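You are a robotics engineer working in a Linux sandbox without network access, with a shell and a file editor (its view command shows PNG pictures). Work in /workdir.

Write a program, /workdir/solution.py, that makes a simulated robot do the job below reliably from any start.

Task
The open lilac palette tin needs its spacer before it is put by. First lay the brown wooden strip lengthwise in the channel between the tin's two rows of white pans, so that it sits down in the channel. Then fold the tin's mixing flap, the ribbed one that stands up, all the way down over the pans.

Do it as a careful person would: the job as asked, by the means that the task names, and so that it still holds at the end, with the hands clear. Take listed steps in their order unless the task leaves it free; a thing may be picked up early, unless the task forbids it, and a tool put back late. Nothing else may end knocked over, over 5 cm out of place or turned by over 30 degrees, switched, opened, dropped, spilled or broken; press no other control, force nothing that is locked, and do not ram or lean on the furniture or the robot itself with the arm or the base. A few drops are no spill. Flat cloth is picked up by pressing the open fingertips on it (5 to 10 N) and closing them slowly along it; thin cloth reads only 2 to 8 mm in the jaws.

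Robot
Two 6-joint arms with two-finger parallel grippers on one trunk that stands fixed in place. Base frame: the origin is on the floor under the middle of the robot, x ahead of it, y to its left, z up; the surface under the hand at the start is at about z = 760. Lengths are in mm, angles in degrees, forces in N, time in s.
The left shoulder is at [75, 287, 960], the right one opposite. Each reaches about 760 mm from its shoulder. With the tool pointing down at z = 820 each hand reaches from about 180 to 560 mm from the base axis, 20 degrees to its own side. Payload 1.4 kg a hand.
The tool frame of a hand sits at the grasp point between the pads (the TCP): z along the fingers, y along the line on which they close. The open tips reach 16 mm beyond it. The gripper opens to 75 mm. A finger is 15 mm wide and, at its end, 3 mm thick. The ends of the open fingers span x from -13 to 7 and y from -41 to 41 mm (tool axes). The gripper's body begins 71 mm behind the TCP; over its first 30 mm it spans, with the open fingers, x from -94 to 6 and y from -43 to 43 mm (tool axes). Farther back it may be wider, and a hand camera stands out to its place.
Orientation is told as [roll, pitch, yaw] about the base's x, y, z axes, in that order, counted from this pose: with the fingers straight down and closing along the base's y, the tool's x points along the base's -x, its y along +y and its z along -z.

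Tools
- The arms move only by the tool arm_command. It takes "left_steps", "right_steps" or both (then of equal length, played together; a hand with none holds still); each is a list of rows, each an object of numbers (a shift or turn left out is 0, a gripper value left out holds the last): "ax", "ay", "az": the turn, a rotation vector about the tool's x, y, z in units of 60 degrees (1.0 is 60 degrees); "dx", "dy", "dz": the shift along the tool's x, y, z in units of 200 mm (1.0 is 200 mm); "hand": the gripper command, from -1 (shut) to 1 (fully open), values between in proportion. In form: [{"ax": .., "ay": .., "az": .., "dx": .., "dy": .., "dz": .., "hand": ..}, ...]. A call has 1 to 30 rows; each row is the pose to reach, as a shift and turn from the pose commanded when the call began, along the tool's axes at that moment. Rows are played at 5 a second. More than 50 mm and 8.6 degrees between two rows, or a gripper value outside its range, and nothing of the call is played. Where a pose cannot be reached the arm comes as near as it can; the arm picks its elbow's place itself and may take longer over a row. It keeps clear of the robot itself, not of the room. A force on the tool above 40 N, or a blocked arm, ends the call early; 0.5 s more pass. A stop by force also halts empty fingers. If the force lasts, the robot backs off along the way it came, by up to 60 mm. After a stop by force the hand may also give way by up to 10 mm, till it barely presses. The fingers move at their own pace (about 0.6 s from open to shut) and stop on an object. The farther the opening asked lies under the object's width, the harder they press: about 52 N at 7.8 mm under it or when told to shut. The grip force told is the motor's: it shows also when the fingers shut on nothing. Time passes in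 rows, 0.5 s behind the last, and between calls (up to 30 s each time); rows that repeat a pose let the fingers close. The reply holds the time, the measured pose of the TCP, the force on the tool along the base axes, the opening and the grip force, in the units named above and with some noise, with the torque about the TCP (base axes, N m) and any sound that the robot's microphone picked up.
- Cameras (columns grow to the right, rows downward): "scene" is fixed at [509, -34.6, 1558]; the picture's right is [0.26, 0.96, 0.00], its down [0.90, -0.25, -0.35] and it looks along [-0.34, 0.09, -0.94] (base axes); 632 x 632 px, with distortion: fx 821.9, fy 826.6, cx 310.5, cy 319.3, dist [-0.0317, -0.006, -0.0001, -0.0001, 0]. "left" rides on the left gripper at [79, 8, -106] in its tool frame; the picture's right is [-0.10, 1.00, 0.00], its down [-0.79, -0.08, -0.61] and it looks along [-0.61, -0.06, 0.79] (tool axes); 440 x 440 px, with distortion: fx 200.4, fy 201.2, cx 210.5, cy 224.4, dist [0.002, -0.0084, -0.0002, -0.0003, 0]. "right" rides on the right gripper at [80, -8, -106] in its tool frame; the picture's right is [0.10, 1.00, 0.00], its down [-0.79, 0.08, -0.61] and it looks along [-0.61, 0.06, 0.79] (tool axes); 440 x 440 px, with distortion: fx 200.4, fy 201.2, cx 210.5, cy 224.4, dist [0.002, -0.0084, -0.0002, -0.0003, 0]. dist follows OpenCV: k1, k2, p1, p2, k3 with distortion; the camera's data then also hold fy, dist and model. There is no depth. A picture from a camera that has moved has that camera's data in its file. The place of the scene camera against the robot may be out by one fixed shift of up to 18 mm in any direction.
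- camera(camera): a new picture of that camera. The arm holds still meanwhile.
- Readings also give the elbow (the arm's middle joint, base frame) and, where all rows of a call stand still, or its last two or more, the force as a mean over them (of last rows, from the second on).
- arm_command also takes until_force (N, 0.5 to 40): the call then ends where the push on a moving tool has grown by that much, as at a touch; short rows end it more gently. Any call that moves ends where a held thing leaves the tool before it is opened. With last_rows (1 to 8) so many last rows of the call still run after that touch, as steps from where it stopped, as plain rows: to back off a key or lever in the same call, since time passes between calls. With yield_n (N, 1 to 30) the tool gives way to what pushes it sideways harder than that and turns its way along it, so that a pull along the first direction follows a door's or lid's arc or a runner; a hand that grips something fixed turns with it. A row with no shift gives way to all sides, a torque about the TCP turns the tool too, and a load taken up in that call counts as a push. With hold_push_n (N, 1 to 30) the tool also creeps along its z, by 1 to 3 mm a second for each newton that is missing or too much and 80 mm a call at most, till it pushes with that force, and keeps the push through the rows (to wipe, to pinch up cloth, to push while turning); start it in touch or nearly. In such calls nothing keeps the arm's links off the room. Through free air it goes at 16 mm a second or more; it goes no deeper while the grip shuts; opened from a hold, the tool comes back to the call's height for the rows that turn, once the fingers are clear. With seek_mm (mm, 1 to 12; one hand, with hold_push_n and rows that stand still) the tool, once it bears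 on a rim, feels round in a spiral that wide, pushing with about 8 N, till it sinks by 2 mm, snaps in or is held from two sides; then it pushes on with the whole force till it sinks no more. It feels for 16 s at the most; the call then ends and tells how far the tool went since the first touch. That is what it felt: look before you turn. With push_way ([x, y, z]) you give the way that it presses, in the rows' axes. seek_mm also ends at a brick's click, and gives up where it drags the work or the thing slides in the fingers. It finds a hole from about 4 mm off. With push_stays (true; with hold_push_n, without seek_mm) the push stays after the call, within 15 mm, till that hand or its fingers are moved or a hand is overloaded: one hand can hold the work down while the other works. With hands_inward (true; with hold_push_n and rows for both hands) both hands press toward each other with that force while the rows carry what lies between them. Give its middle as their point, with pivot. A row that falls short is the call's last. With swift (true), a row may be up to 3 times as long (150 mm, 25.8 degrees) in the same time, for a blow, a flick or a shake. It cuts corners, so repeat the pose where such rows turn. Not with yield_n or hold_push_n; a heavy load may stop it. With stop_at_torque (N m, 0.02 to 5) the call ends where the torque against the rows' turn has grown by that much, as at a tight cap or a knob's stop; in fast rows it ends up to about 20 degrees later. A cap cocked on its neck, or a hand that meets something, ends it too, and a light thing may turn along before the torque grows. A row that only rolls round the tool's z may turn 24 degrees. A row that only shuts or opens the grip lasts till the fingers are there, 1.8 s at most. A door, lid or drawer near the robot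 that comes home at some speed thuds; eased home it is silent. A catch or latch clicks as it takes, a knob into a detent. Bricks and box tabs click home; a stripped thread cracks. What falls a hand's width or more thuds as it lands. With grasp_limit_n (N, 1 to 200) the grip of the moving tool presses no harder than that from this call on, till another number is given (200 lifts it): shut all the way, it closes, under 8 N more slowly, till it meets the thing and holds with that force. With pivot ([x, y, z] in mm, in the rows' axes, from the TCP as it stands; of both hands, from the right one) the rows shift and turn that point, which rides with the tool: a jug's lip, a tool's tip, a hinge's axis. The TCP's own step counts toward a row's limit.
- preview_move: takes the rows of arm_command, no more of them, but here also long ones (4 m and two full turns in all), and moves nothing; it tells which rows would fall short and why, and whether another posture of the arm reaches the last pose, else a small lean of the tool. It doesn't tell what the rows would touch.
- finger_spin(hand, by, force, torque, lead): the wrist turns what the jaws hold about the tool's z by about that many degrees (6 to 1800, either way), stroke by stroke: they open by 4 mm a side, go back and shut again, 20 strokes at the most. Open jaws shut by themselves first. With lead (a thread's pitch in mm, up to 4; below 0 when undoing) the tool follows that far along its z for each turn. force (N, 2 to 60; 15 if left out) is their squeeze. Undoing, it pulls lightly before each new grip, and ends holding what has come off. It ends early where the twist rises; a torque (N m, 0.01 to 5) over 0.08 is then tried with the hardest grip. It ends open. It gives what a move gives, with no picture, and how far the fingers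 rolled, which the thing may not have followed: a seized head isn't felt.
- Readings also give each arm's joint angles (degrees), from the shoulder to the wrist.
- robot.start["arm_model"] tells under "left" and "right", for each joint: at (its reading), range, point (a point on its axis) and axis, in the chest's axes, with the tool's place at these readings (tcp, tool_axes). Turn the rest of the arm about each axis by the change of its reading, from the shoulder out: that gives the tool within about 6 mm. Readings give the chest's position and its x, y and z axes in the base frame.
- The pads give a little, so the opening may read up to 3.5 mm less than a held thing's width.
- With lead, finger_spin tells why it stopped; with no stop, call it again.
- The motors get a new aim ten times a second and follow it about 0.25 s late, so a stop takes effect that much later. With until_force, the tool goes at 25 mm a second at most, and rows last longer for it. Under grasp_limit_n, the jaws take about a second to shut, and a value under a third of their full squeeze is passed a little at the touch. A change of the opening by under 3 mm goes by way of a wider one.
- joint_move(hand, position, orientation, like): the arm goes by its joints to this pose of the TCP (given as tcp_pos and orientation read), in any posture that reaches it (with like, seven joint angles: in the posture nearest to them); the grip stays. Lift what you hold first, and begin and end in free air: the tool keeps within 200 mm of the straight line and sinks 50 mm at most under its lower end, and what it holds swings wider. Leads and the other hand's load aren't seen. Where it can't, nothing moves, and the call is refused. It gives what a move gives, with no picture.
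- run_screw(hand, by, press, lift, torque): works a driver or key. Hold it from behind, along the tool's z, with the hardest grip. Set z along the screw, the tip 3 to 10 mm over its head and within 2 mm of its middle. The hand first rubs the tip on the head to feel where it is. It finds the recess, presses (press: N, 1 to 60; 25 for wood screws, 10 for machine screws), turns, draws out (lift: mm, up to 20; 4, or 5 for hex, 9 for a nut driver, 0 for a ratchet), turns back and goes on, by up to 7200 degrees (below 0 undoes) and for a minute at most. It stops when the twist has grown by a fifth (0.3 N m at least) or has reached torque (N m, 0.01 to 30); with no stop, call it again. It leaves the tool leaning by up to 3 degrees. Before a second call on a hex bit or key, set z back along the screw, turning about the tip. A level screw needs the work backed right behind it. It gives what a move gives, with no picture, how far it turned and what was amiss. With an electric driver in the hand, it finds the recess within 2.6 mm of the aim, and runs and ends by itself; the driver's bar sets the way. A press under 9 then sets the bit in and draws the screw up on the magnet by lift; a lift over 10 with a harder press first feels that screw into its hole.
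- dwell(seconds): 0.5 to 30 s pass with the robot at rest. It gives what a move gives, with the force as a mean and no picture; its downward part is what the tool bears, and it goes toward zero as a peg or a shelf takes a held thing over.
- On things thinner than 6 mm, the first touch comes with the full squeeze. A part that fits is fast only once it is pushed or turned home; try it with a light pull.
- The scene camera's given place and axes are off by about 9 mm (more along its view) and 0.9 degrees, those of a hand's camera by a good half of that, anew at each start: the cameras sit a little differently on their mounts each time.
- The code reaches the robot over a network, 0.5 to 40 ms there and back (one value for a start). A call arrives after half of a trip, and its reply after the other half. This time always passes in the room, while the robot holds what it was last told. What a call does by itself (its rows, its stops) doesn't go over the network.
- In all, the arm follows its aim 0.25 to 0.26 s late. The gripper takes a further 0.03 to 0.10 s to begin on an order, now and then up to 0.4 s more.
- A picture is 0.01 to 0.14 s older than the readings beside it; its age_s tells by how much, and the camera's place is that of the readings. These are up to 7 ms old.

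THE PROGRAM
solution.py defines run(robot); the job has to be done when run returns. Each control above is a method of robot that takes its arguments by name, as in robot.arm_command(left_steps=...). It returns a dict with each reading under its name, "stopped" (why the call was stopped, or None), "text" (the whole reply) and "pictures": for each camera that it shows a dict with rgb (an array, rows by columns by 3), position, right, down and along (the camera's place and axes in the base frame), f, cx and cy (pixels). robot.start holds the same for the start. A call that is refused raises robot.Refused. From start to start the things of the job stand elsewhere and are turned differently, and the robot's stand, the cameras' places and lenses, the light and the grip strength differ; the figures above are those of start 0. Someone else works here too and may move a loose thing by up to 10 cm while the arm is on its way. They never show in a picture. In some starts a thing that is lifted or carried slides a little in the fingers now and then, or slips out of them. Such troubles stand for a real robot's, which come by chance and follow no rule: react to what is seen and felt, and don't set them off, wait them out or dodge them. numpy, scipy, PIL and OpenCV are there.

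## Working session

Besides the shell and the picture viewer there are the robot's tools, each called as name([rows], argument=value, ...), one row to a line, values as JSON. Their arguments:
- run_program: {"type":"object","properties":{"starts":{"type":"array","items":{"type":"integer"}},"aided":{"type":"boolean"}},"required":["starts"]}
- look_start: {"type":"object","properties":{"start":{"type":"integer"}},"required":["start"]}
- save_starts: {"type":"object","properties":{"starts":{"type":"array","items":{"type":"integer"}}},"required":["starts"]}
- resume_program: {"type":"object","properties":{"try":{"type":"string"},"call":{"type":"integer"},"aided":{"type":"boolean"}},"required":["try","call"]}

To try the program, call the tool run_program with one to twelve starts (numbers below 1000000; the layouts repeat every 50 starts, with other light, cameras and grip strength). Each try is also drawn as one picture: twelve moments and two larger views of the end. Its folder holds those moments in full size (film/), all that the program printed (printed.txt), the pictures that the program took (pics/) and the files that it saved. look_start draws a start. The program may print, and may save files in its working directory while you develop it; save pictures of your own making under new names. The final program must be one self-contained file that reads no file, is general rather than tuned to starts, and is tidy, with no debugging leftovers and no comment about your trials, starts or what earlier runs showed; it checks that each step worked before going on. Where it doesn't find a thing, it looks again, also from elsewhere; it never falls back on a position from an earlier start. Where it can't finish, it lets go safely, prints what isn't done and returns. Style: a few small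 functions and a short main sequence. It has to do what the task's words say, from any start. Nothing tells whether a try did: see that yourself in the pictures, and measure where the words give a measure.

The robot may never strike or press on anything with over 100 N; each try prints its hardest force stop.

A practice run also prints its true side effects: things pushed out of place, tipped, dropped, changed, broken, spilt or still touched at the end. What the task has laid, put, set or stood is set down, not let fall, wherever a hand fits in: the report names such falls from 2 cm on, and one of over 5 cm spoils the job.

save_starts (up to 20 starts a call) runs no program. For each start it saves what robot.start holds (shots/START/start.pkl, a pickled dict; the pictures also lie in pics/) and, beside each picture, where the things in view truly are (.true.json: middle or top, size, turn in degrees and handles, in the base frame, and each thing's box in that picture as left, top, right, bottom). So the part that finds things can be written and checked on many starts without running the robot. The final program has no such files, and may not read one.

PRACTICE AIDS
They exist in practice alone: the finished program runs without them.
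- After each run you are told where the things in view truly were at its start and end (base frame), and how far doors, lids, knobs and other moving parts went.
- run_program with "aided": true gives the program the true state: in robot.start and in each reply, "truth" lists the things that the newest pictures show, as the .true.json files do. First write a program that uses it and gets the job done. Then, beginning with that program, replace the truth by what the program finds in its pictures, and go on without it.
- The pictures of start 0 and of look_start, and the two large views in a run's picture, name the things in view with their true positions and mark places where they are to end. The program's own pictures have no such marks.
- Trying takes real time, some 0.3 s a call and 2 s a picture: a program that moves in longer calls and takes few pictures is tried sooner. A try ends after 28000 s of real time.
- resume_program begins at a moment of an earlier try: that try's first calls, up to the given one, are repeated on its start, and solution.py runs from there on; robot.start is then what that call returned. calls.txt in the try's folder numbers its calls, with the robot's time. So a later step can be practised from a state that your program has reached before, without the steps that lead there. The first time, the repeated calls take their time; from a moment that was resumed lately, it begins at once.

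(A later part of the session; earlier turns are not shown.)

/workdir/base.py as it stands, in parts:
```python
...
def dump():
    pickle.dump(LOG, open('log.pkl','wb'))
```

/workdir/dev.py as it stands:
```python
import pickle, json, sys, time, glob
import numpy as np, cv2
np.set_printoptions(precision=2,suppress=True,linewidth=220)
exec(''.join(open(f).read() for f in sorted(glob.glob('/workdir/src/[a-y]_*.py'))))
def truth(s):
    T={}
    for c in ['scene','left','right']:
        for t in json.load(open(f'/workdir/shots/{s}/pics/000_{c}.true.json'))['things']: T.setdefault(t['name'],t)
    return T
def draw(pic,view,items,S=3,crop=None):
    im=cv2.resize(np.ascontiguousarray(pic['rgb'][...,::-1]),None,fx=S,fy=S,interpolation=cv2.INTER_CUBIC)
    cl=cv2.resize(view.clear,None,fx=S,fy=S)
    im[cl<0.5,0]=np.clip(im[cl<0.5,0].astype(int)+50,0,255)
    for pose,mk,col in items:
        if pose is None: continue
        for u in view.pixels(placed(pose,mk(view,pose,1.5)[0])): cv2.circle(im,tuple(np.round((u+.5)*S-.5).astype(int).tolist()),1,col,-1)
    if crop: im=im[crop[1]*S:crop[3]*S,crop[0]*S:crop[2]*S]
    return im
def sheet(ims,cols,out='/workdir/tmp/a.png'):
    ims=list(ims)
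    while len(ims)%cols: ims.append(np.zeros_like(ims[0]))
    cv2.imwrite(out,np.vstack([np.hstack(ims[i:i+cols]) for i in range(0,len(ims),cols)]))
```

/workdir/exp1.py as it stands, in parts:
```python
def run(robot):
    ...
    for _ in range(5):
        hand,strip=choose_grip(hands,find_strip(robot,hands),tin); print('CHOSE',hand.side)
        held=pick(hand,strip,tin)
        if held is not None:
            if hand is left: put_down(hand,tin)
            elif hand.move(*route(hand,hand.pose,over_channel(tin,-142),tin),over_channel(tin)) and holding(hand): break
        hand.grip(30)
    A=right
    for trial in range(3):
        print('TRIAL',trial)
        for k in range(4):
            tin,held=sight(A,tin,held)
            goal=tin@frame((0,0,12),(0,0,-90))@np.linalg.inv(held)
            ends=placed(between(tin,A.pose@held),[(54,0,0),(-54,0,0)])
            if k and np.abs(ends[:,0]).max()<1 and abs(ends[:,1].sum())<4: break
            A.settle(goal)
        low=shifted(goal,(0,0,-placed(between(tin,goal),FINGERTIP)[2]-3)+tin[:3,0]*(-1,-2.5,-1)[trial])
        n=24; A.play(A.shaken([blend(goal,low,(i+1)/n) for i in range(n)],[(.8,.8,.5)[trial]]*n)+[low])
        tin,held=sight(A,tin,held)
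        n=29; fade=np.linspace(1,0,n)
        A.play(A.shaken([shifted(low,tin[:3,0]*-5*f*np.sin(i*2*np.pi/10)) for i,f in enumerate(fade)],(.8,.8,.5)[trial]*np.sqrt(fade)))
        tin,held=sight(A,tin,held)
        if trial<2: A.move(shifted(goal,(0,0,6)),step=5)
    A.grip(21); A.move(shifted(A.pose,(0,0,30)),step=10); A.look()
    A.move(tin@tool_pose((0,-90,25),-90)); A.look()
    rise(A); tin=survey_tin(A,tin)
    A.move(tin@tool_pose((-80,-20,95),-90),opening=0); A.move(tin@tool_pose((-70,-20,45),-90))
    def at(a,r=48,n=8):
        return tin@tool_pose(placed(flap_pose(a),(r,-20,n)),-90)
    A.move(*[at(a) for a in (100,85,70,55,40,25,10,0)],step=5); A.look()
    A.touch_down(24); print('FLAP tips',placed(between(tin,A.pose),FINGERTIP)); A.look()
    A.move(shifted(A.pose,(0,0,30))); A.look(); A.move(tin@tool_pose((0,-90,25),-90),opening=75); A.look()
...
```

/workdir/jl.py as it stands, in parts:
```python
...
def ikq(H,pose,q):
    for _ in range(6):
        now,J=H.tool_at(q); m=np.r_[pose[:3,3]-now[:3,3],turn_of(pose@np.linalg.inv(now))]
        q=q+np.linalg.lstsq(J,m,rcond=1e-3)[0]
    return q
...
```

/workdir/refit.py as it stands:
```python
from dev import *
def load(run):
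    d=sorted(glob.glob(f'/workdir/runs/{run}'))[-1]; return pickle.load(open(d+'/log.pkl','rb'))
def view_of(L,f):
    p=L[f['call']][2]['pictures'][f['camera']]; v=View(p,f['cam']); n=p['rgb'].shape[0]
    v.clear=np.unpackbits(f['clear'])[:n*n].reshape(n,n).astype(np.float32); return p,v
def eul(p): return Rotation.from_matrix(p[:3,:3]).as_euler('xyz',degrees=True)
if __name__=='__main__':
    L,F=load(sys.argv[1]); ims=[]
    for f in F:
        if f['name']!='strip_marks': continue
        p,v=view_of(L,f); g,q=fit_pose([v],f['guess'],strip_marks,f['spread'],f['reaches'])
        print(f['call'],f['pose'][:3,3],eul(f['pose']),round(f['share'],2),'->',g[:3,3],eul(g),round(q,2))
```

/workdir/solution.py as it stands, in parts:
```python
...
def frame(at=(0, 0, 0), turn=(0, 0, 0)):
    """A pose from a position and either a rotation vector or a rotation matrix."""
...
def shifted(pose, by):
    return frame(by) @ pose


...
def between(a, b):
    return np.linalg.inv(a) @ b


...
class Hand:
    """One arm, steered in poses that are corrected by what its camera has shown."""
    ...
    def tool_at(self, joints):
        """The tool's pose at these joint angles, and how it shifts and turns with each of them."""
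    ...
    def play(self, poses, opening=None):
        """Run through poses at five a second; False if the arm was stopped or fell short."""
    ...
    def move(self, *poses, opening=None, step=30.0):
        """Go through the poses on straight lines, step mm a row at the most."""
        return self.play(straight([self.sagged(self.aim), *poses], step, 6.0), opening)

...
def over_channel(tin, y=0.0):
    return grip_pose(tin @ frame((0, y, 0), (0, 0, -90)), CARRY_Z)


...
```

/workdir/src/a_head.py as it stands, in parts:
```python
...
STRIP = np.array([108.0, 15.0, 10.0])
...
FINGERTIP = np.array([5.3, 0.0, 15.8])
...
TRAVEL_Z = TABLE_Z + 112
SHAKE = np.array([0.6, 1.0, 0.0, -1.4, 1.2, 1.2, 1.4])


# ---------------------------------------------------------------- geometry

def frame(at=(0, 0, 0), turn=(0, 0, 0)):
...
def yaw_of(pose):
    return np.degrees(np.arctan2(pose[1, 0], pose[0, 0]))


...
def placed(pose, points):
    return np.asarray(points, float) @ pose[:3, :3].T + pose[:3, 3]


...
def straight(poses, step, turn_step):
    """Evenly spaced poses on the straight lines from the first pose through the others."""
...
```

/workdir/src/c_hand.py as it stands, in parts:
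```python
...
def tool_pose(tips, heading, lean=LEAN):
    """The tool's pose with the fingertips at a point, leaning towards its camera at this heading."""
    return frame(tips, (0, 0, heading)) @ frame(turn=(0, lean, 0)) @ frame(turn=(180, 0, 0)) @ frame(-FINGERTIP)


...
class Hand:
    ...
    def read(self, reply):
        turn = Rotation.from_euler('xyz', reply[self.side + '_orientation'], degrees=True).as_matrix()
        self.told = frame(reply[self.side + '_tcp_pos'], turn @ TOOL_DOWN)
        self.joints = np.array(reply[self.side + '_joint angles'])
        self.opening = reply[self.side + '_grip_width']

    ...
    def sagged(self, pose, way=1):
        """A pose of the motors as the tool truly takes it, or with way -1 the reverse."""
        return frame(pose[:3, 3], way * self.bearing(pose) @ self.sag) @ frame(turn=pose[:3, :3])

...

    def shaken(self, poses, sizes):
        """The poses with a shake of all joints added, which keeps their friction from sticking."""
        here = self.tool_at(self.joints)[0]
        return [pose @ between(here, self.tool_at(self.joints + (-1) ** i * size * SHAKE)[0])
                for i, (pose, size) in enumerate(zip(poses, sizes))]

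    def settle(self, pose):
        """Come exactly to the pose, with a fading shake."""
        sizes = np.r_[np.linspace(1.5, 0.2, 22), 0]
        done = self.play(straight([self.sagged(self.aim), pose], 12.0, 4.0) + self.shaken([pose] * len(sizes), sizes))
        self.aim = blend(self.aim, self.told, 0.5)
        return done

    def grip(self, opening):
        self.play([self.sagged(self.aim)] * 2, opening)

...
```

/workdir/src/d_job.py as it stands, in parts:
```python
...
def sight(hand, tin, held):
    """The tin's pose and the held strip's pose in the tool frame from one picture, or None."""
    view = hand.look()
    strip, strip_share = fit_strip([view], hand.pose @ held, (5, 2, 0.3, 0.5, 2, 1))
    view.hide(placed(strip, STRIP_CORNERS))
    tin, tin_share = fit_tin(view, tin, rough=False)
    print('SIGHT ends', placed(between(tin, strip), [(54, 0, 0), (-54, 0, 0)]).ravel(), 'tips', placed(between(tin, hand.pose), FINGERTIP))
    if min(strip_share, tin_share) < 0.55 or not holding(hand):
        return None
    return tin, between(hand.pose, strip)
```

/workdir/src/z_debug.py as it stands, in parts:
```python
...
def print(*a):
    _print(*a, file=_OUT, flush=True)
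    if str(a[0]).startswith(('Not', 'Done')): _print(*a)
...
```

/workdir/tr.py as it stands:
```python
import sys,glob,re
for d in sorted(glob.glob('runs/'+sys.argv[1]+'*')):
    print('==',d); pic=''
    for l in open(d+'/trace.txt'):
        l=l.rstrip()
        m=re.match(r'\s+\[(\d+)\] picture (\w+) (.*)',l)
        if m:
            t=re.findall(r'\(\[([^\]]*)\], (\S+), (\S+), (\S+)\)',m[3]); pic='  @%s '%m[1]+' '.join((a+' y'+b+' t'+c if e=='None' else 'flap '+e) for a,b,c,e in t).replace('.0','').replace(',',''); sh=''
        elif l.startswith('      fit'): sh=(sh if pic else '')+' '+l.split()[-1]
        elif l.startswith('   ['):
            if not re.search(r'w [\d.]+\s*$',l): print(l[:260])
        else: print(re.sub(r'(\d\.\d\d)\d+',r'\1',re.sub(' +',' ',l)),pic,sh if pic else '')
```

```bash
cd /workdir && python3 tr.py 010 && python3 show.py 1.0 4 plain '010*:55-90'
```

```text
== runs/010_start0
CHOSE right   @7 343 111 766 y-154 t0 flap 100  0.62 0.65
PICK vision bottom 759.60 touch 761.55   @14 343 111 766 y-154 t0 flap 100  0.99
PICK depth 5.10   @14 343 111 766 y-154 t0 flap 100  0.99
PICK held [-7.8 -0.3 -1.5]   @22 340 108 788 y-154 t1 flap 100  1.00
TRIAL 0   @22 340 108 788 y-154 t1 flap 100  1.00
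SIGHT ends [ 2.2 -52.2 22.9 1.4 55.8 24.3] tips [ 2.5 -6.3 25. ]   @24 411 -54 798 y-90 t1 flap 100  1.00 0.90
SIGHT ends [ 1.7 -52.8 12.4 1. 55.2 12.8] tips [ 2.2 -6.9 14.2]   @26 410 -55 788 y-90 t1 flap 100  0.97 0.86
SIGHT ends [ -0.7 -53.6 11.7 -1.2 54.4 11.6] tips [-0.1 -7.8 13.3]   @28 408 -56 787 y-90 t1 flap 100  0.97 0.90
SIGHT ends [ 0.5 -55.9 10.9 1.2 52.1 10.6] tips [ 1.5 -10. 12.4]   @30 410 -58 786 y-90 t1 flap 100  0.97 0.85
SIGHT ends [ 3.4 -52.7 4.3 2.7 55.3 4.7] tips [ 3.8 -7.1 6.1]   @33 412 -55 780 y-90 t1 flap 100  0.91 0.82
SIGHT ends [ 3.9 -52.1 4.5 4.1 55.9 4.4] tips [ 4.7 -6.5 6.2]   @35 414 -54 780 y-90 t1 flap 100.1  0.94 0.85
TRIAL 1   @35 414 -54 780 y-90 t1 flap 100.1  0.94 0.85
SIGHT ends [ -3. -56.1 11.2 -2.4 51.9 9.3] tips [ -1.9 -10.3 12.1]   @37 407 -58 786 y-90 t1 flap 100.1  0.97 0.90
SIGHT ends [ 3.3 -52.7 13.1 2.6 55.3 13.7] tips [ 3.7 -6.9 15.1]   @39 413 -55 789 y-90 t1 flap 100.1  0.97 0.92
SIGHT ends [ 1.2 -53.6 12.1 1.4 54.4 12.5] tips [ 2.1 -7.9 14.1]   @41 411 -56 788 y-90 t1 flap 100.1  0.97 0.87
SIGHT ends [ 0.2 -53.7 12.3 -0.1 54.3 12.5] tips [ 0.8 -8. 14.2]   @43 410 -56 788 y-90 t1 flap 100.1  0.97 0.89
SIGHT ends [ 2.1 -53.3 4.2 2.2 54.7 4.2] tips [ 2.8 -7.8 6. ]   @45 412 -56 780 y-90 t1 flap 100.1  0.97 0.89
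SIGHT ends [ 3.2 -52. 4.2 4.4 56. 4.3] tips [ 4.3 -6.6 6.1]   @47 414 -54 780 y-90 t1 flap 100.2  0.95 0.78
TRIAL 2   @47 414 -54 780 y-90 t1 flap 100.2  0.95 0.78
SIGHT ends [ -3.7 -56.1 11.2 -2.5 51.9 8.8] tips [ -2.5 -10.4 12. ]   @49 407 -58 786 y-90 t1 flap 100.2  0.97 0.86
SIGHT ends [ 1.7 -53.5 11.3 1.6 54.5 11.8] tips [ 2.4 -7.9 13.4]   @51 412 -55 787 y-90 t1 flap 100.2  0.97 0.81
SIGHT ends [ 1.5 -52.4 13.1 1.6 55.6 13.7] tips [ 2.3 -6.7 15.3]   @53 412 -55 789 y-90 t1 flap 100.2  0.97 0.88
SIGHT ends [ 0.7 -54.8 10.7 0.2 53.2 10.8] tips [ 1.3 -9.3 12.7]   @55 411 -57 787 y-89 t1 flap 100.2  0.97 0.84
SIGHT ends [ 4.1 -52.2 4.1 4.4 55.8 4.4] tips [ 4.8 -6.9 6.2]   @57 415 -54 780 y-90 t1 flap 100.2  0.92 0.86
SIGHT ends [ 4.6 -51.4 4. 5.2 56.6 4.1] tips [ 5.4 -6.1 6. ]   @59 415 -54 780 y-90 t1 flap 100.3  0.97 0.84
FLAP tips [ 11.7 -20.3 10.9]   @71 411 -54 772 y-88 t91 flap 6.1 
cpu 15.57   @84 412 -54 772 y-88 t90 flap 6.6 
```

View /workdir/tmp/a.png

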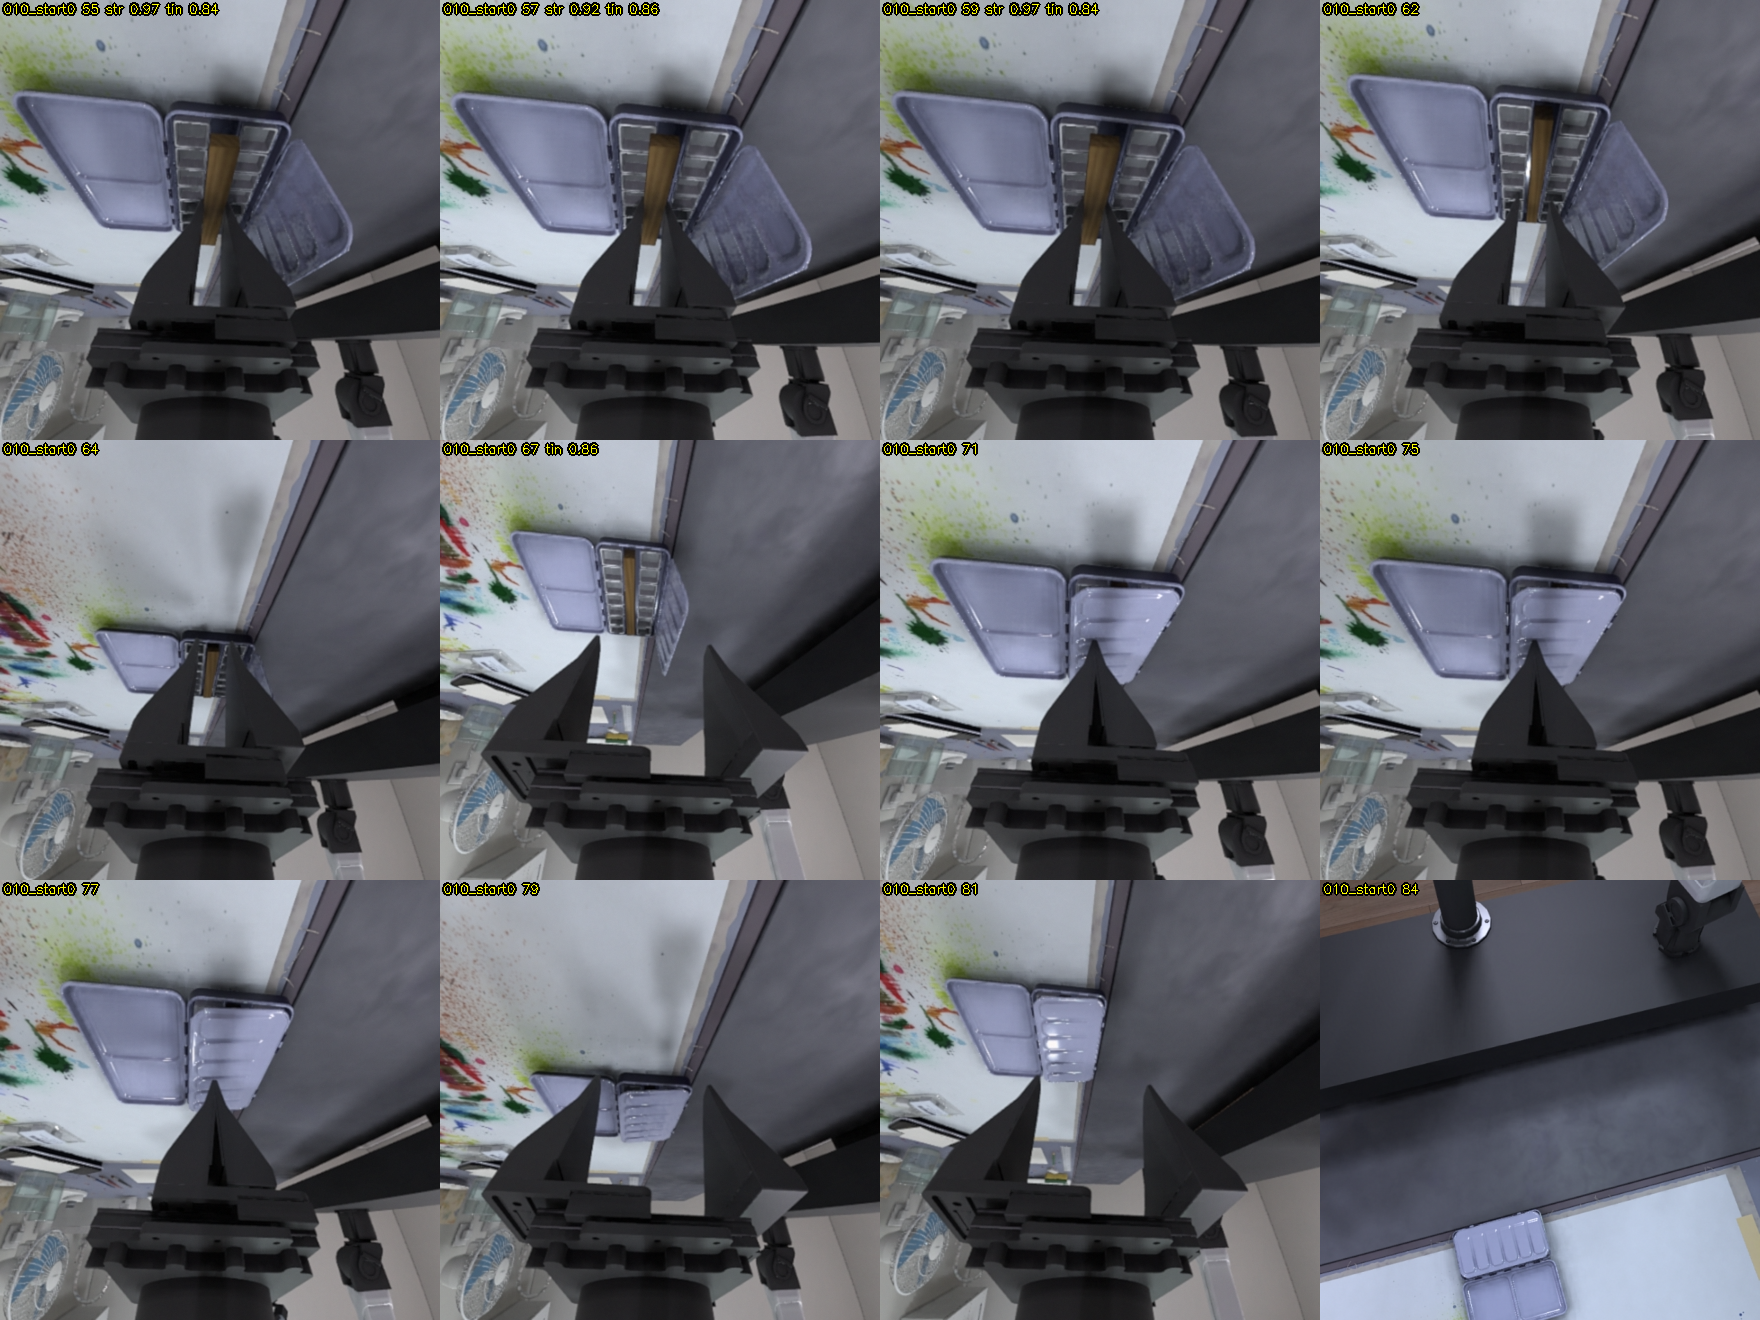

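```bash
cd /workdir && cat jl.py; ls runs; python3 jl.py '010*' 2>&1 | head -70
```

```text
from dev import *
def ikq(H,pose,q):
    for _ in range(6):
        now,J=H.tool_at(q); m=np.r_[pose[:3,3]-now[:3,3],turn_of(pose@np.linalg.inv(now))]
        q=q+np.linalg.lstsq(J,m,rcond=1e-3)[0]
    return q
def go(run,side='right',lo=0,hi=999):
    L,F=pickle.load(open(f'runs/{run}/log.pkl','rb'))
    class R: pass
    r=R(); r.start=L[0][2]; H=Hand(r,side); C=H.told.copy(); last=H.joints
    for i,(n,kw,rep,_) in enumerate(L):
        if n=='arm_command' and side+'_steps' in kw:
            rows=kw[side+'_steps']; w=rows[-1]
            C=C@frame([w['dx']*200,w['dy']*200,w['dz']*200],[w['ax']*60,w['ay']*60,w['az']*60]); H.read(rep)
            qc=ikq(H,C,H.joints); q=ikq(H,H.told,H.joints); k=[0,1,3,4,5,6]
            if lo<=i<=hi: print(i,len(rows),'lag',(qc-q)[k],'moved',(q-last)[k].round(1),'xyz',(C-H.told)[:3,3].round(1))
            last=q
    return H
if __name__=='__main__':
    H=go(sys.argv[1],*sys.argv[2:3],*map(int,sys.argv[3:]))
003_start0
004_start2
005_start12
005_start2
006_start0
007_start1
007_start12
008_start1
008_start12
008_start5
009_start0
009_start1
009_start12
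009_start5
010_start0
Traceback (most recent call last):
  File "/workdir/jl.py", line 20, in <module>
    H=go(sys.argv[1],*sys.argv[2:3],*map(int,sys.argv[3:]))
  File "/workdir/jl.py", line 8, in go
    L,F=pickle.load(open(f'runs/{run}/log.pkl','rb'))
                    ~~~~^^^^^^^^^^^^^^^^^^^^^^^^^^^^
FileNotFoundError: [Errno 2] No such file or directory: 'runs/010*/log.pkl'
```

```bash
cd /workdir && cat > exp3.py <<'EOF'
def run(robot):
    A=Hand(robot,'right')
    tin=frame((459,-55,775))
    A.move(shifted(over_channel(tin),(0,0,90)))
    base=A.aim.copy(); q0=A.joints.copy(); here=A.tool_at(q0)[0]
    S=np.array([1,1,0,-1,1,1,1.0])
    out=[]
    seq=np.r_[np.arange(0,2.5,.125),np.arange(2.5,-2.5,-.125),np.arange(-2.5,2.5,.125),np.arange(2.5,-2.5,-.5),np.arange(-2.5,2.6,.5)]
    for a in seq:
        A.play([base@between(here,A.tool_at(q0+a*S)[0])])
        out.append((a,A.aim.copy(),A.told.copy(),A.joints.copy()))
    _pk.dump(out,open('seq.pkl','wb'))
EOF
cat src/[a-d]_*.py exp3.py src/z_debug.py > solution.py; python3 jl.py 010_start0 right 20 60
```

```text
20 2 lag [ 0.01 -0.12 -0.1   0.23  0.12  0.01] moved [-0.   0.  -0.1  0.1 -0.2 -0.1] xyz [ 0.2 -0.2  1.3]
21 4 lag [ 0.06 -0.79 -0.76  0.5  -0.09 -0.02] moved [-0.1 -2.  -2.   5.   0.1  0. ] xyz [1.8 3.8 9.8]
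23 26 lag [ 0.21  0.43 -0.22  0.24  0.32  0.17] moved [-24.2 -11.6  18.7  -0.4 -27.2 -86.1] xyz [-1.2  0.  -2.3]
25 24 lag [-0.09 -0.02  0.04  0.08 -0.08 -0.1 ] moved [ 0.1  1.3  0.2 -1.1  0.4  0.4] xyz [-0.1 -0.6 -0. ]
27 24 lag [ 0.02 -0.09 -0.04 -0.22  0.12  0.13] moved [-0.2  0.2 -0.1  0.5 -0.3 -0. ] xyz [1.2 0.6 0.8]
29 24 lag [ 0.06 -0.17 -0.12 -0.23 -0.14 -0.09] moved [-0.2 -0.   0.2 -0.3  0.3  0.3] xyz [1.5 1.9 1.8]
31 24 lag [ 0.05 -0.07 -0.3   0.03  0.01  0.13] moved [ 0.2 -0.1  0.1 -0.2 -0.3 -0.4] xyz [1.4 1.3 1.7]
32 25 lag [ 0.09  0.87  0.34 -0.83 -0.26  0.09] moved [ 0.   0.7  0.7 -2.2  0.3  0.2] xyz [-1.9  0.6 -7.3]
34 29 lag [ 0.02  0.76  0.48 -0.56 -0.43 -0.07] moved [ 0.1  0.1 -0.1 -0.3  0.2  0.2] xyz [-3.2 -0.3 -7.1]
36 5 lag [-0.06 -0.75 -0.85  0.57 -0.46 -0.18] moved [ 0.  -0.7 -0.6  3.   0.   0. ] xyz [3.9 3.3 8.8]
38 24 lag [ 0.04 -0.12  0.05  0.05 -0.06  0.03] moved [-0.3  0.1 -0.7 -0.4 -0.9 -0.6] xyz [-0.5  0.3  0.7]
40 24 lag [ 0.02 -0.03 -0.11  0.07 -0.13 -0.08] moved [ 0.1 -0.2  0.7 -0.5  0.2  0.5] xyz [0.2 0.7 0.7]
42 24 lag [ 0.05 -0.04 -0.02 -0.34  0.08  0.06] moved [-0.   0.3 -0.6  1.  -0.2 -0.3] xyz [1.3 0.9 0.4]
44 25 lag [ 0.06  1.19 -0.08 -0.39 -0.55  0.07] moved [ 0.1  0.1  2.2 -3.6  0.7  0.1] xyz [-2.3  1.  -7.8]
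46 29 lag [ 0.02  0.79  0.6  -0.51 -0.4  -0.1 ] moved [ 0.   0.4 -0.7  0.1 -0.1  0.2] xyz [-4.1 -1.  -7.8]
48 5 lag [-0.09 -0.81 -0.52  0.21 -0.48 -0.32] moved [-0.1 -0.4 -1.2  3.7  0.   0. ] xyz [3.8 3.  8. ]
50 24 lag [-0.03 -0.24  0.03 -0.06 -0.05 -0.06] moved [-0.4  0.1 -0.3 -0.6 -1.1 -0.9] xyz [0.7 0.3 1.6]
52 24 lag [ 0.09  0.01  0.05 -0.1   0.1  -0.03] moved [-0.1 -0.2 -0.2  0.3 -0.1  0. ] xyz [-0.1  0.4 -0.3]
54 24 lag [-0.02 -0.14 -0.13 -0.22 -0.01  0.21] moved [ 0.   0.3  0.2  0.2  0.1 -0.5] xyz [1.7 1.  1.6]
56 25 lag [-0.14  0.91  0.24 -0.45 -0.34 -0.16] moved [ 0.3  0.5  1.  -2.9  0.4  0.7] xyz [-1.8 -1.2 -7.2]
58 29 lag [-0.08  0.84  0.36 -0.32 -0.33 -0.07] moved [-0.1  0.1 -0.1 -0.1 -0.  -0.1] xyz [-3.1 -1.4 -7.2]
60 2 lag [-0.01  0.48  0.38 -0.36 -0.23 -0.07] moved [-0.1  0.4 -0.   0.  -0.1  0. ] xyz [-2.3 -0.7 -4.8]
```

run_program(starts=[0], aided=true)

```text
start 0: the program ran to its end; ended at 93 s after 122 calls; force stops 0; side effects: none; picture: runs/011_start0/film.png
truly, at the start (base frame, mm): wooden strip middle [343.0, 111.0, 766.0], turned -154.0 degrees; pan rack channel top [409.0, -55.0, 765.0], turned -90.0 degrees; mixing flap middle [369.0, -55.0, 809.0], turned to 100.0 degrees (shut 0.0, open 184.0); pan rack spring tab middle [380.0, -105.0, 769.0], turned to -1.3 degrees (shut -5.0, open 12.0); pan rack spring tab middle [380.0, -88.0, 769.0], turned to -1.3 degrees (shut -5.0, open 12.0); half pan middle [390.0, -105.0, 770.0], turned -90.0 degrees; pan rack spring tab middle [380.0, -72.0, 769.0], turned to -1.3 degrees (shut -5.0, open 12.0); half pan middle [390.0, -88.0, 770.0], turned -90.0 degrees; half pan middle [390.0, -72.0, 770.0], turned -90.0 degrees; pan rack spring tab middle [380.0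, -55.0, 769.0], turned to -1.3 degrees (shut -5.0, open 12.0); half pan middle [390.0, -55.0, 770.0], turned -90.0 degrees; pan rack spring tab middle [380.0, -38.0, 769.0], turned to -1.3 degrees (shut -5.0, open 12.0); half pan middle [390.0, -38.0, 770.0], turned -90.0 degrees; half pan middle [427.0, -105.0, 770.0], turned -90.0 degrees; pan rack spring tab middle [380.0, -22.0, 769.0], turned to -1.3 degrees (shut -5.0, open 12.0); half pan middle [427.0, -88.0, 770.0], turned -90.0 degrees
truly, at the end (base frame, mm): wooden strip middle [343.0, 111.0, 766.0], turned -154.0 degrees; pan rack channel top [409.0, -55.0, 765.0], turned -90.0 degrees; mixing flap middle [369.0, -55.0, 809.0], turned to 100.0 degrees (shut 0.0, open 184.0); pan rack spring tab middle [437.0, -55.0, 769.0], turned to -1.3 degrees (shut -5.0, open 12.0); pan rack spring tab middle [437.0, -38.0, 769.0], turned to -1.3 degrees (shut -5.0, open 12.0); pan rack spring tab middle [437.0, -72.0, 769.0], turned to -1.3 degrees (shut -5.0, open 12.0); half pan middle [427.0, -55.0, 770.0], turned -90.0 degrees; half pan middle [427.0, -38.0, 770.0], turned -90.0 degrees; half pan middle [427.0, -72.0, 770.0], turned -90.0 degrees; palette lid middle [479.0, -55.0, 769.0], turned to 180.0 degrees (shut 0.0, open 180.0); pan rack spring tab middle [437.0, -22.0, 769.0], turned to -1.3 degrees (shut -5.0, open 12.0); pan rack spring tab middle [437.0, -88.0, 769.0], turned to -1.3 degrees (shut -5.0, open 12.0); half pan middle [427.0, -22.0, 770.0], turned -90.0 degrees; half pan middle [427.0, -88.0, 770.0], turned -90.0 degrees; palette tin middle [409.0, -55.0, 769.0], turned -90.0 degrees; pan rack middle [409.0, -55.0, 768.0], turned -90.0 degrees
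truly, parts that move: mixing flap turns from 0 (shut) to 184 (open) degrees: 100 at the start, 100 to 100 on the way, 100 at the end; pan rack spring tab turns from -5 (shut) to 12 (open) degrees: -1.3 at the start, -1.3 to -1.3 on the way, -1.3 at the end; pan rack spring tab turns from -5 (shut) to 12 (open) degrees: -1.3 at the start, -1.3 to -1.3 on the way, -1.3 at the end; pan rack spring tab turns from -5 (shut) to 12 (open) degrees: -1.3 at the start, -1.3 to -1.3 on the way, -1.3 at the end; pan rack spring tab turns from -5 (shut) to 12 (open) degrees: -1.3 at the start, -1.3 to -1.3 on the way, -1.3 at the end; pan rack spring tab turns from -5 (shut) to 12 (open) degrees: -1.3 at the start, -1.3 to -1.3 on the way, -1.3 at the end; pan rack spring tab turns from -5 (shut) to 12 (open) degrees: -1.3 at the start, -1.3 to -1.3 on the way, -1.3 at the end; pan rack spring tab turns from -5 (shut) to 12 (open) degrees: -1.3 at the start, -1.3 to -1.3 on the way, -1.3 at the end
```

```bash
cd /workdir && cat > pj.py <<'EOF'
from jl import *
d=glob.glob('runs/'+sys.argv[1]+'*')[0]
L,F=pickle.load(open(d+'/log.pkl','rb'))
class R: pass
r=R(); r.start=L[0][2]; H=Hand(r,'right')
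out=pickle.load(open(d+'/seq.pkl','rb'))
k=[0,1,3,4,5,6]
QC=np.array([ikq(H,o[1],o[3]) for o in out])[:,k]; Q=np.array([ikq(H,o[2],o[3]) for o in out])[:,k]
ims=[]
for j in range(6):
    im=np.full((300,620,3),255,np.uint8); c=QC[:,j].mean()
    for g in range(-2,3): cv2.line(im,(0,150-g*50),(620,150-g*50),(220,220,220))
    for arr,col in ((QC[:,j]-c,(255,0,0)),(Q[:,j]-c,(0,0,255)),(QC[:,j]-Q[:,j],(0,150,0))):
        P=np.c_[np.arange(len(arr))*5+5,150-arr*50].astype(np.int32); cv2.polylines(im,[P],False,col,1)
        for p in P: cv2.circle(im,tuple(p.tolist()),1,col,-1)
    cv2.putText(im,'j%d'%k[j],(5,15),0,.5,(0,0,0)); ims.append(im)
sheet(ims,2)
print(H.tool_at(out[0][3])[1][:3].round(1))
EOF
python3 pj.py 011
```

```text
[[-4.1 -0.9 -0.  -4.  -3.7  1.5 -0.8]
 [ 6.9 -0.5  0.  -2.2 -2.1 -2.6  0. ]
 [ 0.  -7.7  0.  -4.8 -0.4 -0.2 -0. ]]
```

View /workdir/tmp/a.png

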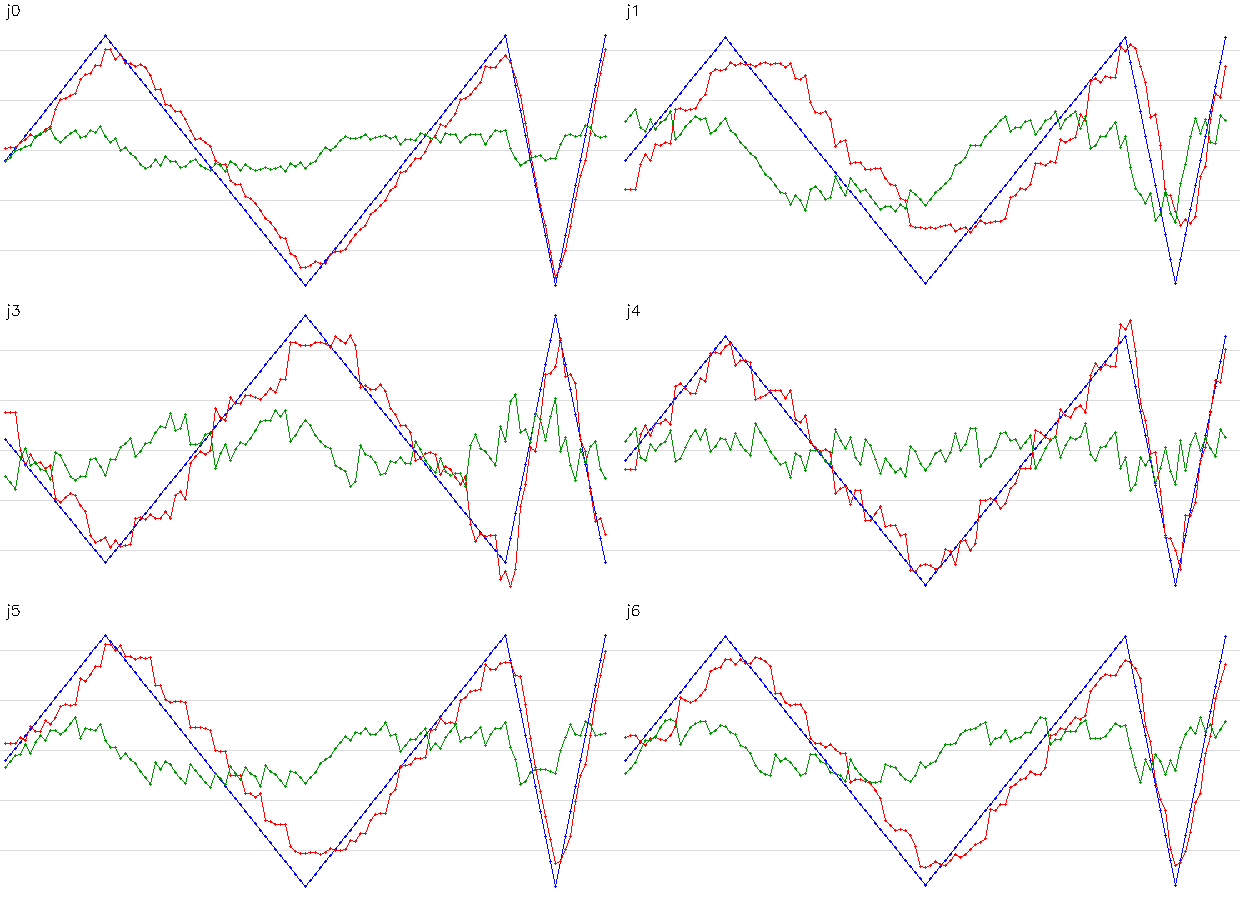

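```bash
cd /workdir && grep -E "fit tin" runs/010_start0/trace.txt | head -30; python3 - <<'EOF'
from refit import *
L,F=load('010*')
for f in F:
    if f['name']=='strip_marks' and f['call']>20:
        h=between(L[f['call']][3]['pose'],f['pose']); h=tool_pose((0,0,0),0)@h; print(f['call'],h[:3,3],eul(h))
print({k:np.round(v,2).tolist() for k,v in L[0][2]['arm_model']['right'].items() if k in('range','point','axis')})
EOF
```

```text
      fit tin_marks [405.9 -55.8 763. ] [ 0.8 -1.4 -0.5] 0.87
      fit tin_marks [405.  -50.1 769.6] [1.5 2.5 2. ] 0.94
      fit tin_marks [410.7 -54.  771.9] [ 0.1 -0.3  1.6] 0.90
      fit tin_marks [410.6 -54.1 772.2] [ 0.1 -0.   1.6] 0.86
      fit tin_marks [411.4 -54.8 772.5] [ 0.2 -0.1  1.5] 0.90
      fit tin_marks [410.5 -54.3 772.3] [0.1 0.  1.7] 0.85
      fit tin_marks [411.2 -54.5 771.8] [ 0.1 -0.1  1.5] 0.82
      fit tin_marks [411.5 -54.2 771.8] [0.2 0.  1.7] 0.85
      fit tin_marks [411.4 -53.9 772.7] [0.3 0.3 1.9] 0.90
      fit tin_marks [411.5 -54.1 772.1] [0.4 0.1 1.7] 0.92
      fit tin_marks [411.6 -53.9 772.4] [0.3 0.3 1.8] 0.87
      fit tin_marks [411.6 -54.2 772.4] [0.4 0.3 1.8] 0.89
      fit tin_marks [412.  -54.5 771.8] [0.3 0.4 1.9] 0.89
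      fit tin_marks [412.4 -53.7 771.7] [0.4 0.5 2.1] 0.78
      fit tin_marks [412.5 -53.9 772.8] [0.6 0.6 2.1] 0.86
      fit tin_marks [412.2 -53.6 772.7] [0.6 0.7 2.1] 0.81
      fit tin_marks [412.7 -54.6 772.6] [0.6 0.7 2.1] 0.88
      fit tin_marks [412.  -53.7 772.7] [0.5 0.8 2.2] 0.84
      fit tin_marks [411.7 -52.9 771.7] [0.5 0.6 2.1] 0.86
      fit tin_marks [412.3 -53.6 772.1] [0.5 0.7 2.2] 0.84
      fit tin_marks [412.5 -53.  770.3] [0.8 1.1 2.4] 0.86
22 [-7.81 -0.34 -1.49] [ 0.4  -0.19 -0.33]
24 [-8.04 -0.62 -1.53] [ 0.36  0.18 -0.08]
26 [-8.06 -0.77 -1.56] [0.33 0.22 0.2 ]
28 [-8.11 -0.76 -1.59] [0.28 0.2  0.17]
30 [-8.13 -0.77 -1.62] [0.24 0.18 0.23]
33 [-8.36 -0.8  -1.66] [0.19 0.05 0.36]
35 [-8.33 -0.82 -1.69] [ 0.14 -0.1   0.29]
37 [-8.19 -0.83 -1.72] [ 0.09 -0.11  0.23]
39 [-8.16 -0.76 -1.75] [0.06 0.04 0.37]
41 [-8.3  -0.88 -1.77] [0.05 0.11 0.37]
43 [-8.3  -0.82 -1.79] [0.03 0.11 0.29]
45 [-8.52 -0.74 -1.82] [-0.01 -0.07  0.28]
47 [-8.52 -0.65 -1.85] [-0.07 -0.14  0.13]
49 [-8.33 -0.77 -1.89] [-0.11 -0.28  0.13]
51 [-8.33 -0.77 -1.91] [-0.14 -0.13  0.19]
53 [-8.28 -0.8  -1.94] [-0.16 -0.13  0.18]
55 [-8.43 -0.79 -1.96] [-0.18 -0.05  0.19]
57 [-8.66 -0.59 -2.  ] [-0.23 -0.21  0.01]
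59 [-8.76 -0.58 -2.03] [-0.27 -0.41 -0.06]
{'range': [[-148.0, 173.0], [-88.0, 118.0], [0.0, 0.0], [2.0, 175.0], [-88.0, 88.0], [2.0, 178.0], [-118.0, 118.0]], 'point': [[60.0, -300.0, -40.9], [77.1, -289.7, 0.0], [77.1, -289.7, 0.0], [137.8, -253.3, 254.3], [353.5, -123.9, 235.9], [387.3, -103.6, 161.9], [353.3, -123.8, 126.6]], 'axis': [[0.0, 0.0, 1.0], [-0.51, 0.86, 0.0], [0.0, 0.0, 0.0], [-0.51, 0.86, 0.0], [-0.51, 0.86, 0.0], [-0.86, -0.51, 0.0], [-0.0, 0.0, -1.0]]}
```

```bash
cd /workdir && python3 - <<'EOF'
s=open('src/c_hand.py').read()
s=s.replace('''    def shaken(self, poses, sizes):
        """The poses with a shake of all joints added, which keeps their friction from sticking."""
        here = self.tool_at(self.joints)[0]
        return [pose @ between(here, self.tool_at(self.joints + (-1) ** i * size * SHAKE)[0])
                for i, (pose, size) in enumerate(zip(poses, sizes))]
''','''    def swing(self, angles):
        """The tool's step, in its own frame, when the joints turn by these angles."""
        return between(self.tool_at(self.joints)[0], self.tool_at(self.joints + angles)[0])

    def nudge(self, angles):
        """Turn single joints; friction keeps the others exactly where they are."""
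        return self.play([self.sagged(self.aim) @ self.swing(angles)])
''')
s=s.replace('''        sizes = np.r_[np.linspace(1.5, 0.2, 22), 0]
        done = self.play(straight([self.sagged(self.aim), pose], 12.0, 4.0) + self.shaken([pose] * len(sizes), sizes))
''','''        shake = [pose @ self.swing((-1) ** i * size * SHAKE) for i, size in enumerate(np.linspace(1.5, 0.2, 22))]
        done = self.play(straight([self.sagged(self.aim), pose], 12.0, 4.0) + shake + [pose])
''')
open('src/c_hand.py','w').write(s)
s=open('src/a_head.py').read()
s=s.replace("SHAKE = np.array([0.6, 1.0, 0.0, -1.4, 1.2, 1.2, 1.4])","SHAKE = np.array([0.6, 1.0, 0.0, -1.4, 1.2, 1.2, 1.4])\nSLEW, SHOULDER = np.eye(7)[:2]\nRAIL_Z = -3.0\nDIP = 5.0\nNOSE = np.array([STRIP[0] / 2, 0, -STRIP[2] / 2])")
open('src/a_head.py','w').write(s)
s=open('src/d_job.py').read()
s=s.replace("    print('SIGHT ends', placed(between(tin, strip), [(54, 0, 0), (-54, 0, 0)]).ravel(), 'tips', placed(between(tin, hand.pose), FINGERTIP))\n","    print('SIGHT nose', placed(between(tin, strip), NOSE), 'tail', placed(between(tin, strip), NOSE * (-1, 1, 1)), 'tips', placed(between(tin, hand.pose), FINGERTIP), 'tin', tin[:3, 3])\n")
s+='''


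def miss_of(hand, tin, held):
    """How far to the side the strip's low end will meet the channel's rails if the shoulder alone lowers it."""
    now, lower = (placed(between(tin, hand.pose @ step @ held), NOSE) for step in (np.eye(4), hand.swing(SHOULDER)))
    return now[0] + (lower[0] - now[0]) * max(now[2] - RAIL_Z, 1) / (now[2] - lower[2])


def trim(hand, tin, held, offset):
    """Slew the arm in tiny steps until the strip's low end is in line with the channel."""
    for k in range(15):
        miss = miss_of(hand, tin, held) - offset
        if abs(miss) < 0.3:
            break
        hand.nudge(SLEW * np.clip(0.2 * miss, -0.15, 0.15))
    print('TRIM', k, round(miss, 2))
'''
open('src/d_job.py','w').write(s)
s=open('exp1.py').read()
a=s.index("    for trial in range(3):"); b=s.index("    A.grip(21)")
s=s[:a]+'''    for trial,offset in enumerate((-1.2,1.2,-.6,.6,0,0)):
        print('TRIAL',trial,offset)
        tin,held=sight(A,tin,held)
        for k in range(5):
            goal=tin@frame((2.8+offset,0,15),(0,0,-90))@frame(turn=(0,DIP,0))@np.linalg.inv(held)
            A.settle(goal)
            now=between(tin,A.pose@held)
            if abs(yaw_of(now)+90)<.4 and abs(miss_of(A,tin,held)-offset)<1.2 and abs(now[1,3])<3: break
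        print('SETTLES',k+1)
        for k in range(2):
            tin,held=sight(A,tin,held)
            trim(A,tin,held,offset)
        tr=[]
        for k in range(24):
            z=A.told[2,3]; A.nudge(SHOULDER*.25); P=placed(between(tin,A.pose@held),NOSE); tr.append((P[0],P[2],A.told[2,3]-A.aim[2,3]))
            if z-A.told[2,3]<.6 and A.told[2,3]-A.aim[2,3]>11: break
            if P[2]<-4.5 and z-A.told[2,3]>.6: trim(A,tin,held,offset)
        print('PATH',' '.join('%.1f/%.1f/%.0f'%t for t in tr))
        tin,held=sight(A,tin,held)
        if trial<5: A.move(shifted(A.pose,(0,0,22)),step=5)
'''+s[b:]
open('exp1.py','w').write(s)
EOF
cat src/[a-d]_*.py exp1.py src/z_debug.py > solution.py; python3 -c "import ast;ast.parse(open('solution.py').read())"
```

```text
(no output)
```

run_program(starts=[0], aided=true)

```text
start 0: the program ran to its end; ended at 213 s after 178 calls; force stops 0; side effects: none; picture: runs/012_start0/film.png
truly, at the start (base frame, mm): wooden strip middle [343.0, 111.0, 766.0], turned -154.0 degrees; pan rack channel top [409.0, -55.0, 765.0], turned -90.0 degrees; mixing flap middle [369.0, -55.0, 809.0], turned to 100.0 degrees (shut 0.0, open 184.0); pan rack spring tab middle [380.0, -105.0, 769.0], turned to -1.3 degrees (shut -5.0, open 12.0); pan rack spring tab middle [380.0, -88.0, 769.0], turned to -1.3 degrees (shut -5.0, open 12.0); half pan middle [390.0, -105.0, 770.0], turned -90.0 degrees; pan rack spring tab middle [380.0, -72.0, 769.0], turned to -1.3 degrees (shut -5.0, open 12.0); half pan middle [390.0, -88.0, 770.0], turned -90.0 degrees; half pan middle [390.0, -72.0, 770.0], turned -90.0 degrees; pan rack spring tab middle [380.0, -55.0, 769.0], turned to -1.3 degrees (shut -5.0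, open 12.0); half pan middle [390.0, -55.0, 770.0], turned -90.0 degrees; pan rack spring tab middle [380.0, -38.0, 769.0], turned to -1.3 degrees (shut -5.0, open 12.0); half pan middle [390.0, -38.0, 770.0], turned -90.0 degrees; half pan middle [427.0, -105.0, 770.0], turned -90.0 degrees; pan rack spring tab middle [380.0, -22.0, 769.0], turned to -1.3 degrees (shut -5.0, open 12.0); half pan middle [427.0, -88.0, 770.0], turned -90.0 degrees
truly, at the end (base frame, mm): wooden strip middle [407.0, -57.0, 772.0], turned -90.0 degrees; pan rack channel top [409.0, -55.0, 765.0], turned -90.0 degrees; mixing flap middle [409.0, -55.0, 781.0], turned to 7.3 degrees (shut 0.0, open 184.0); steel ruler middle [410.0, 490.0, 761.0], turned -89.0 degrees; pencil middle [455.0, 469.0, 763.0], turned -93.0 degrees; paint tube middle [552.0, -389.0, 769.0], turned -91.0 degrees; paint tube middle [552.0, -333.0, 769.0], turned -89.0 degrees; paint tube middle [553.0, -413.0, 769.0], turned -86.0 degrees; paint tube middle [554.0, -306.0, 769.0], turned -90.0 degrees; watercolour paper sheet middle [545.0, 450.0, 760.0]; paint tube middle [550.0, -274.0, 769.0], turned -87.0 degrees; paint tube middle [562.0, -437.0, 769.0], turned -78.0 degrees; tube cap middle [591.0, -410.0, 774.0], turned -86.0 degrees; half pan middle [428.0, -104.0, 770.0], turned -90.0 degrees; tube cap middle [599.0, -429.0, 774.0], turned -78.0 degrees; eraser middle [465.0, 620.0, 766.0], turned -65.0 degrees
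truly, parts that move: mixing flap turns from 0 (shut) to 184 (open) degrees: 100 at the start, 5.7 to 100.3 on the way, 7.3 at the end; pan rack spring tab turns from -5 (shut) to 12 (open) degrees: -1.3 at the start, -1.3 to -1.3 on the way, -1.3 at the end; pan rack spring tab turns from -5 (shut) to 12 (open) degrees: -1.3 at the start, -1.3 to -1.3 on the way, -1.3 at the end; pan rack spring tab turns from -5 (shut) to 12 (open) degrees: -1.3 at the start, -1.3 to -1.3 on the way, -1.3 at the end; pan rack spring tab turns from -5 (shut) to 12 (open) degrees: -1.3 at the start, -1.3 to -1.3 on the way, -1.3 at the end; pan rack spring tab turns from -5 (shut) to 12 (open) degrees: -1.3 at the start, -1.3 to -1.3 on the way, -1.3 at the end; pan rack spring tab turns from -5 (shut) to 12 (open) degrees: -1.3 at the start, -1.3 to -1.3 on the way, -1.3 at the end; pan rack spring tab turns from -5 (shut) to 12 (open) degrees: -1.3 at the start, -1.3 to -1.3 on the way, -1.3 at the end
```

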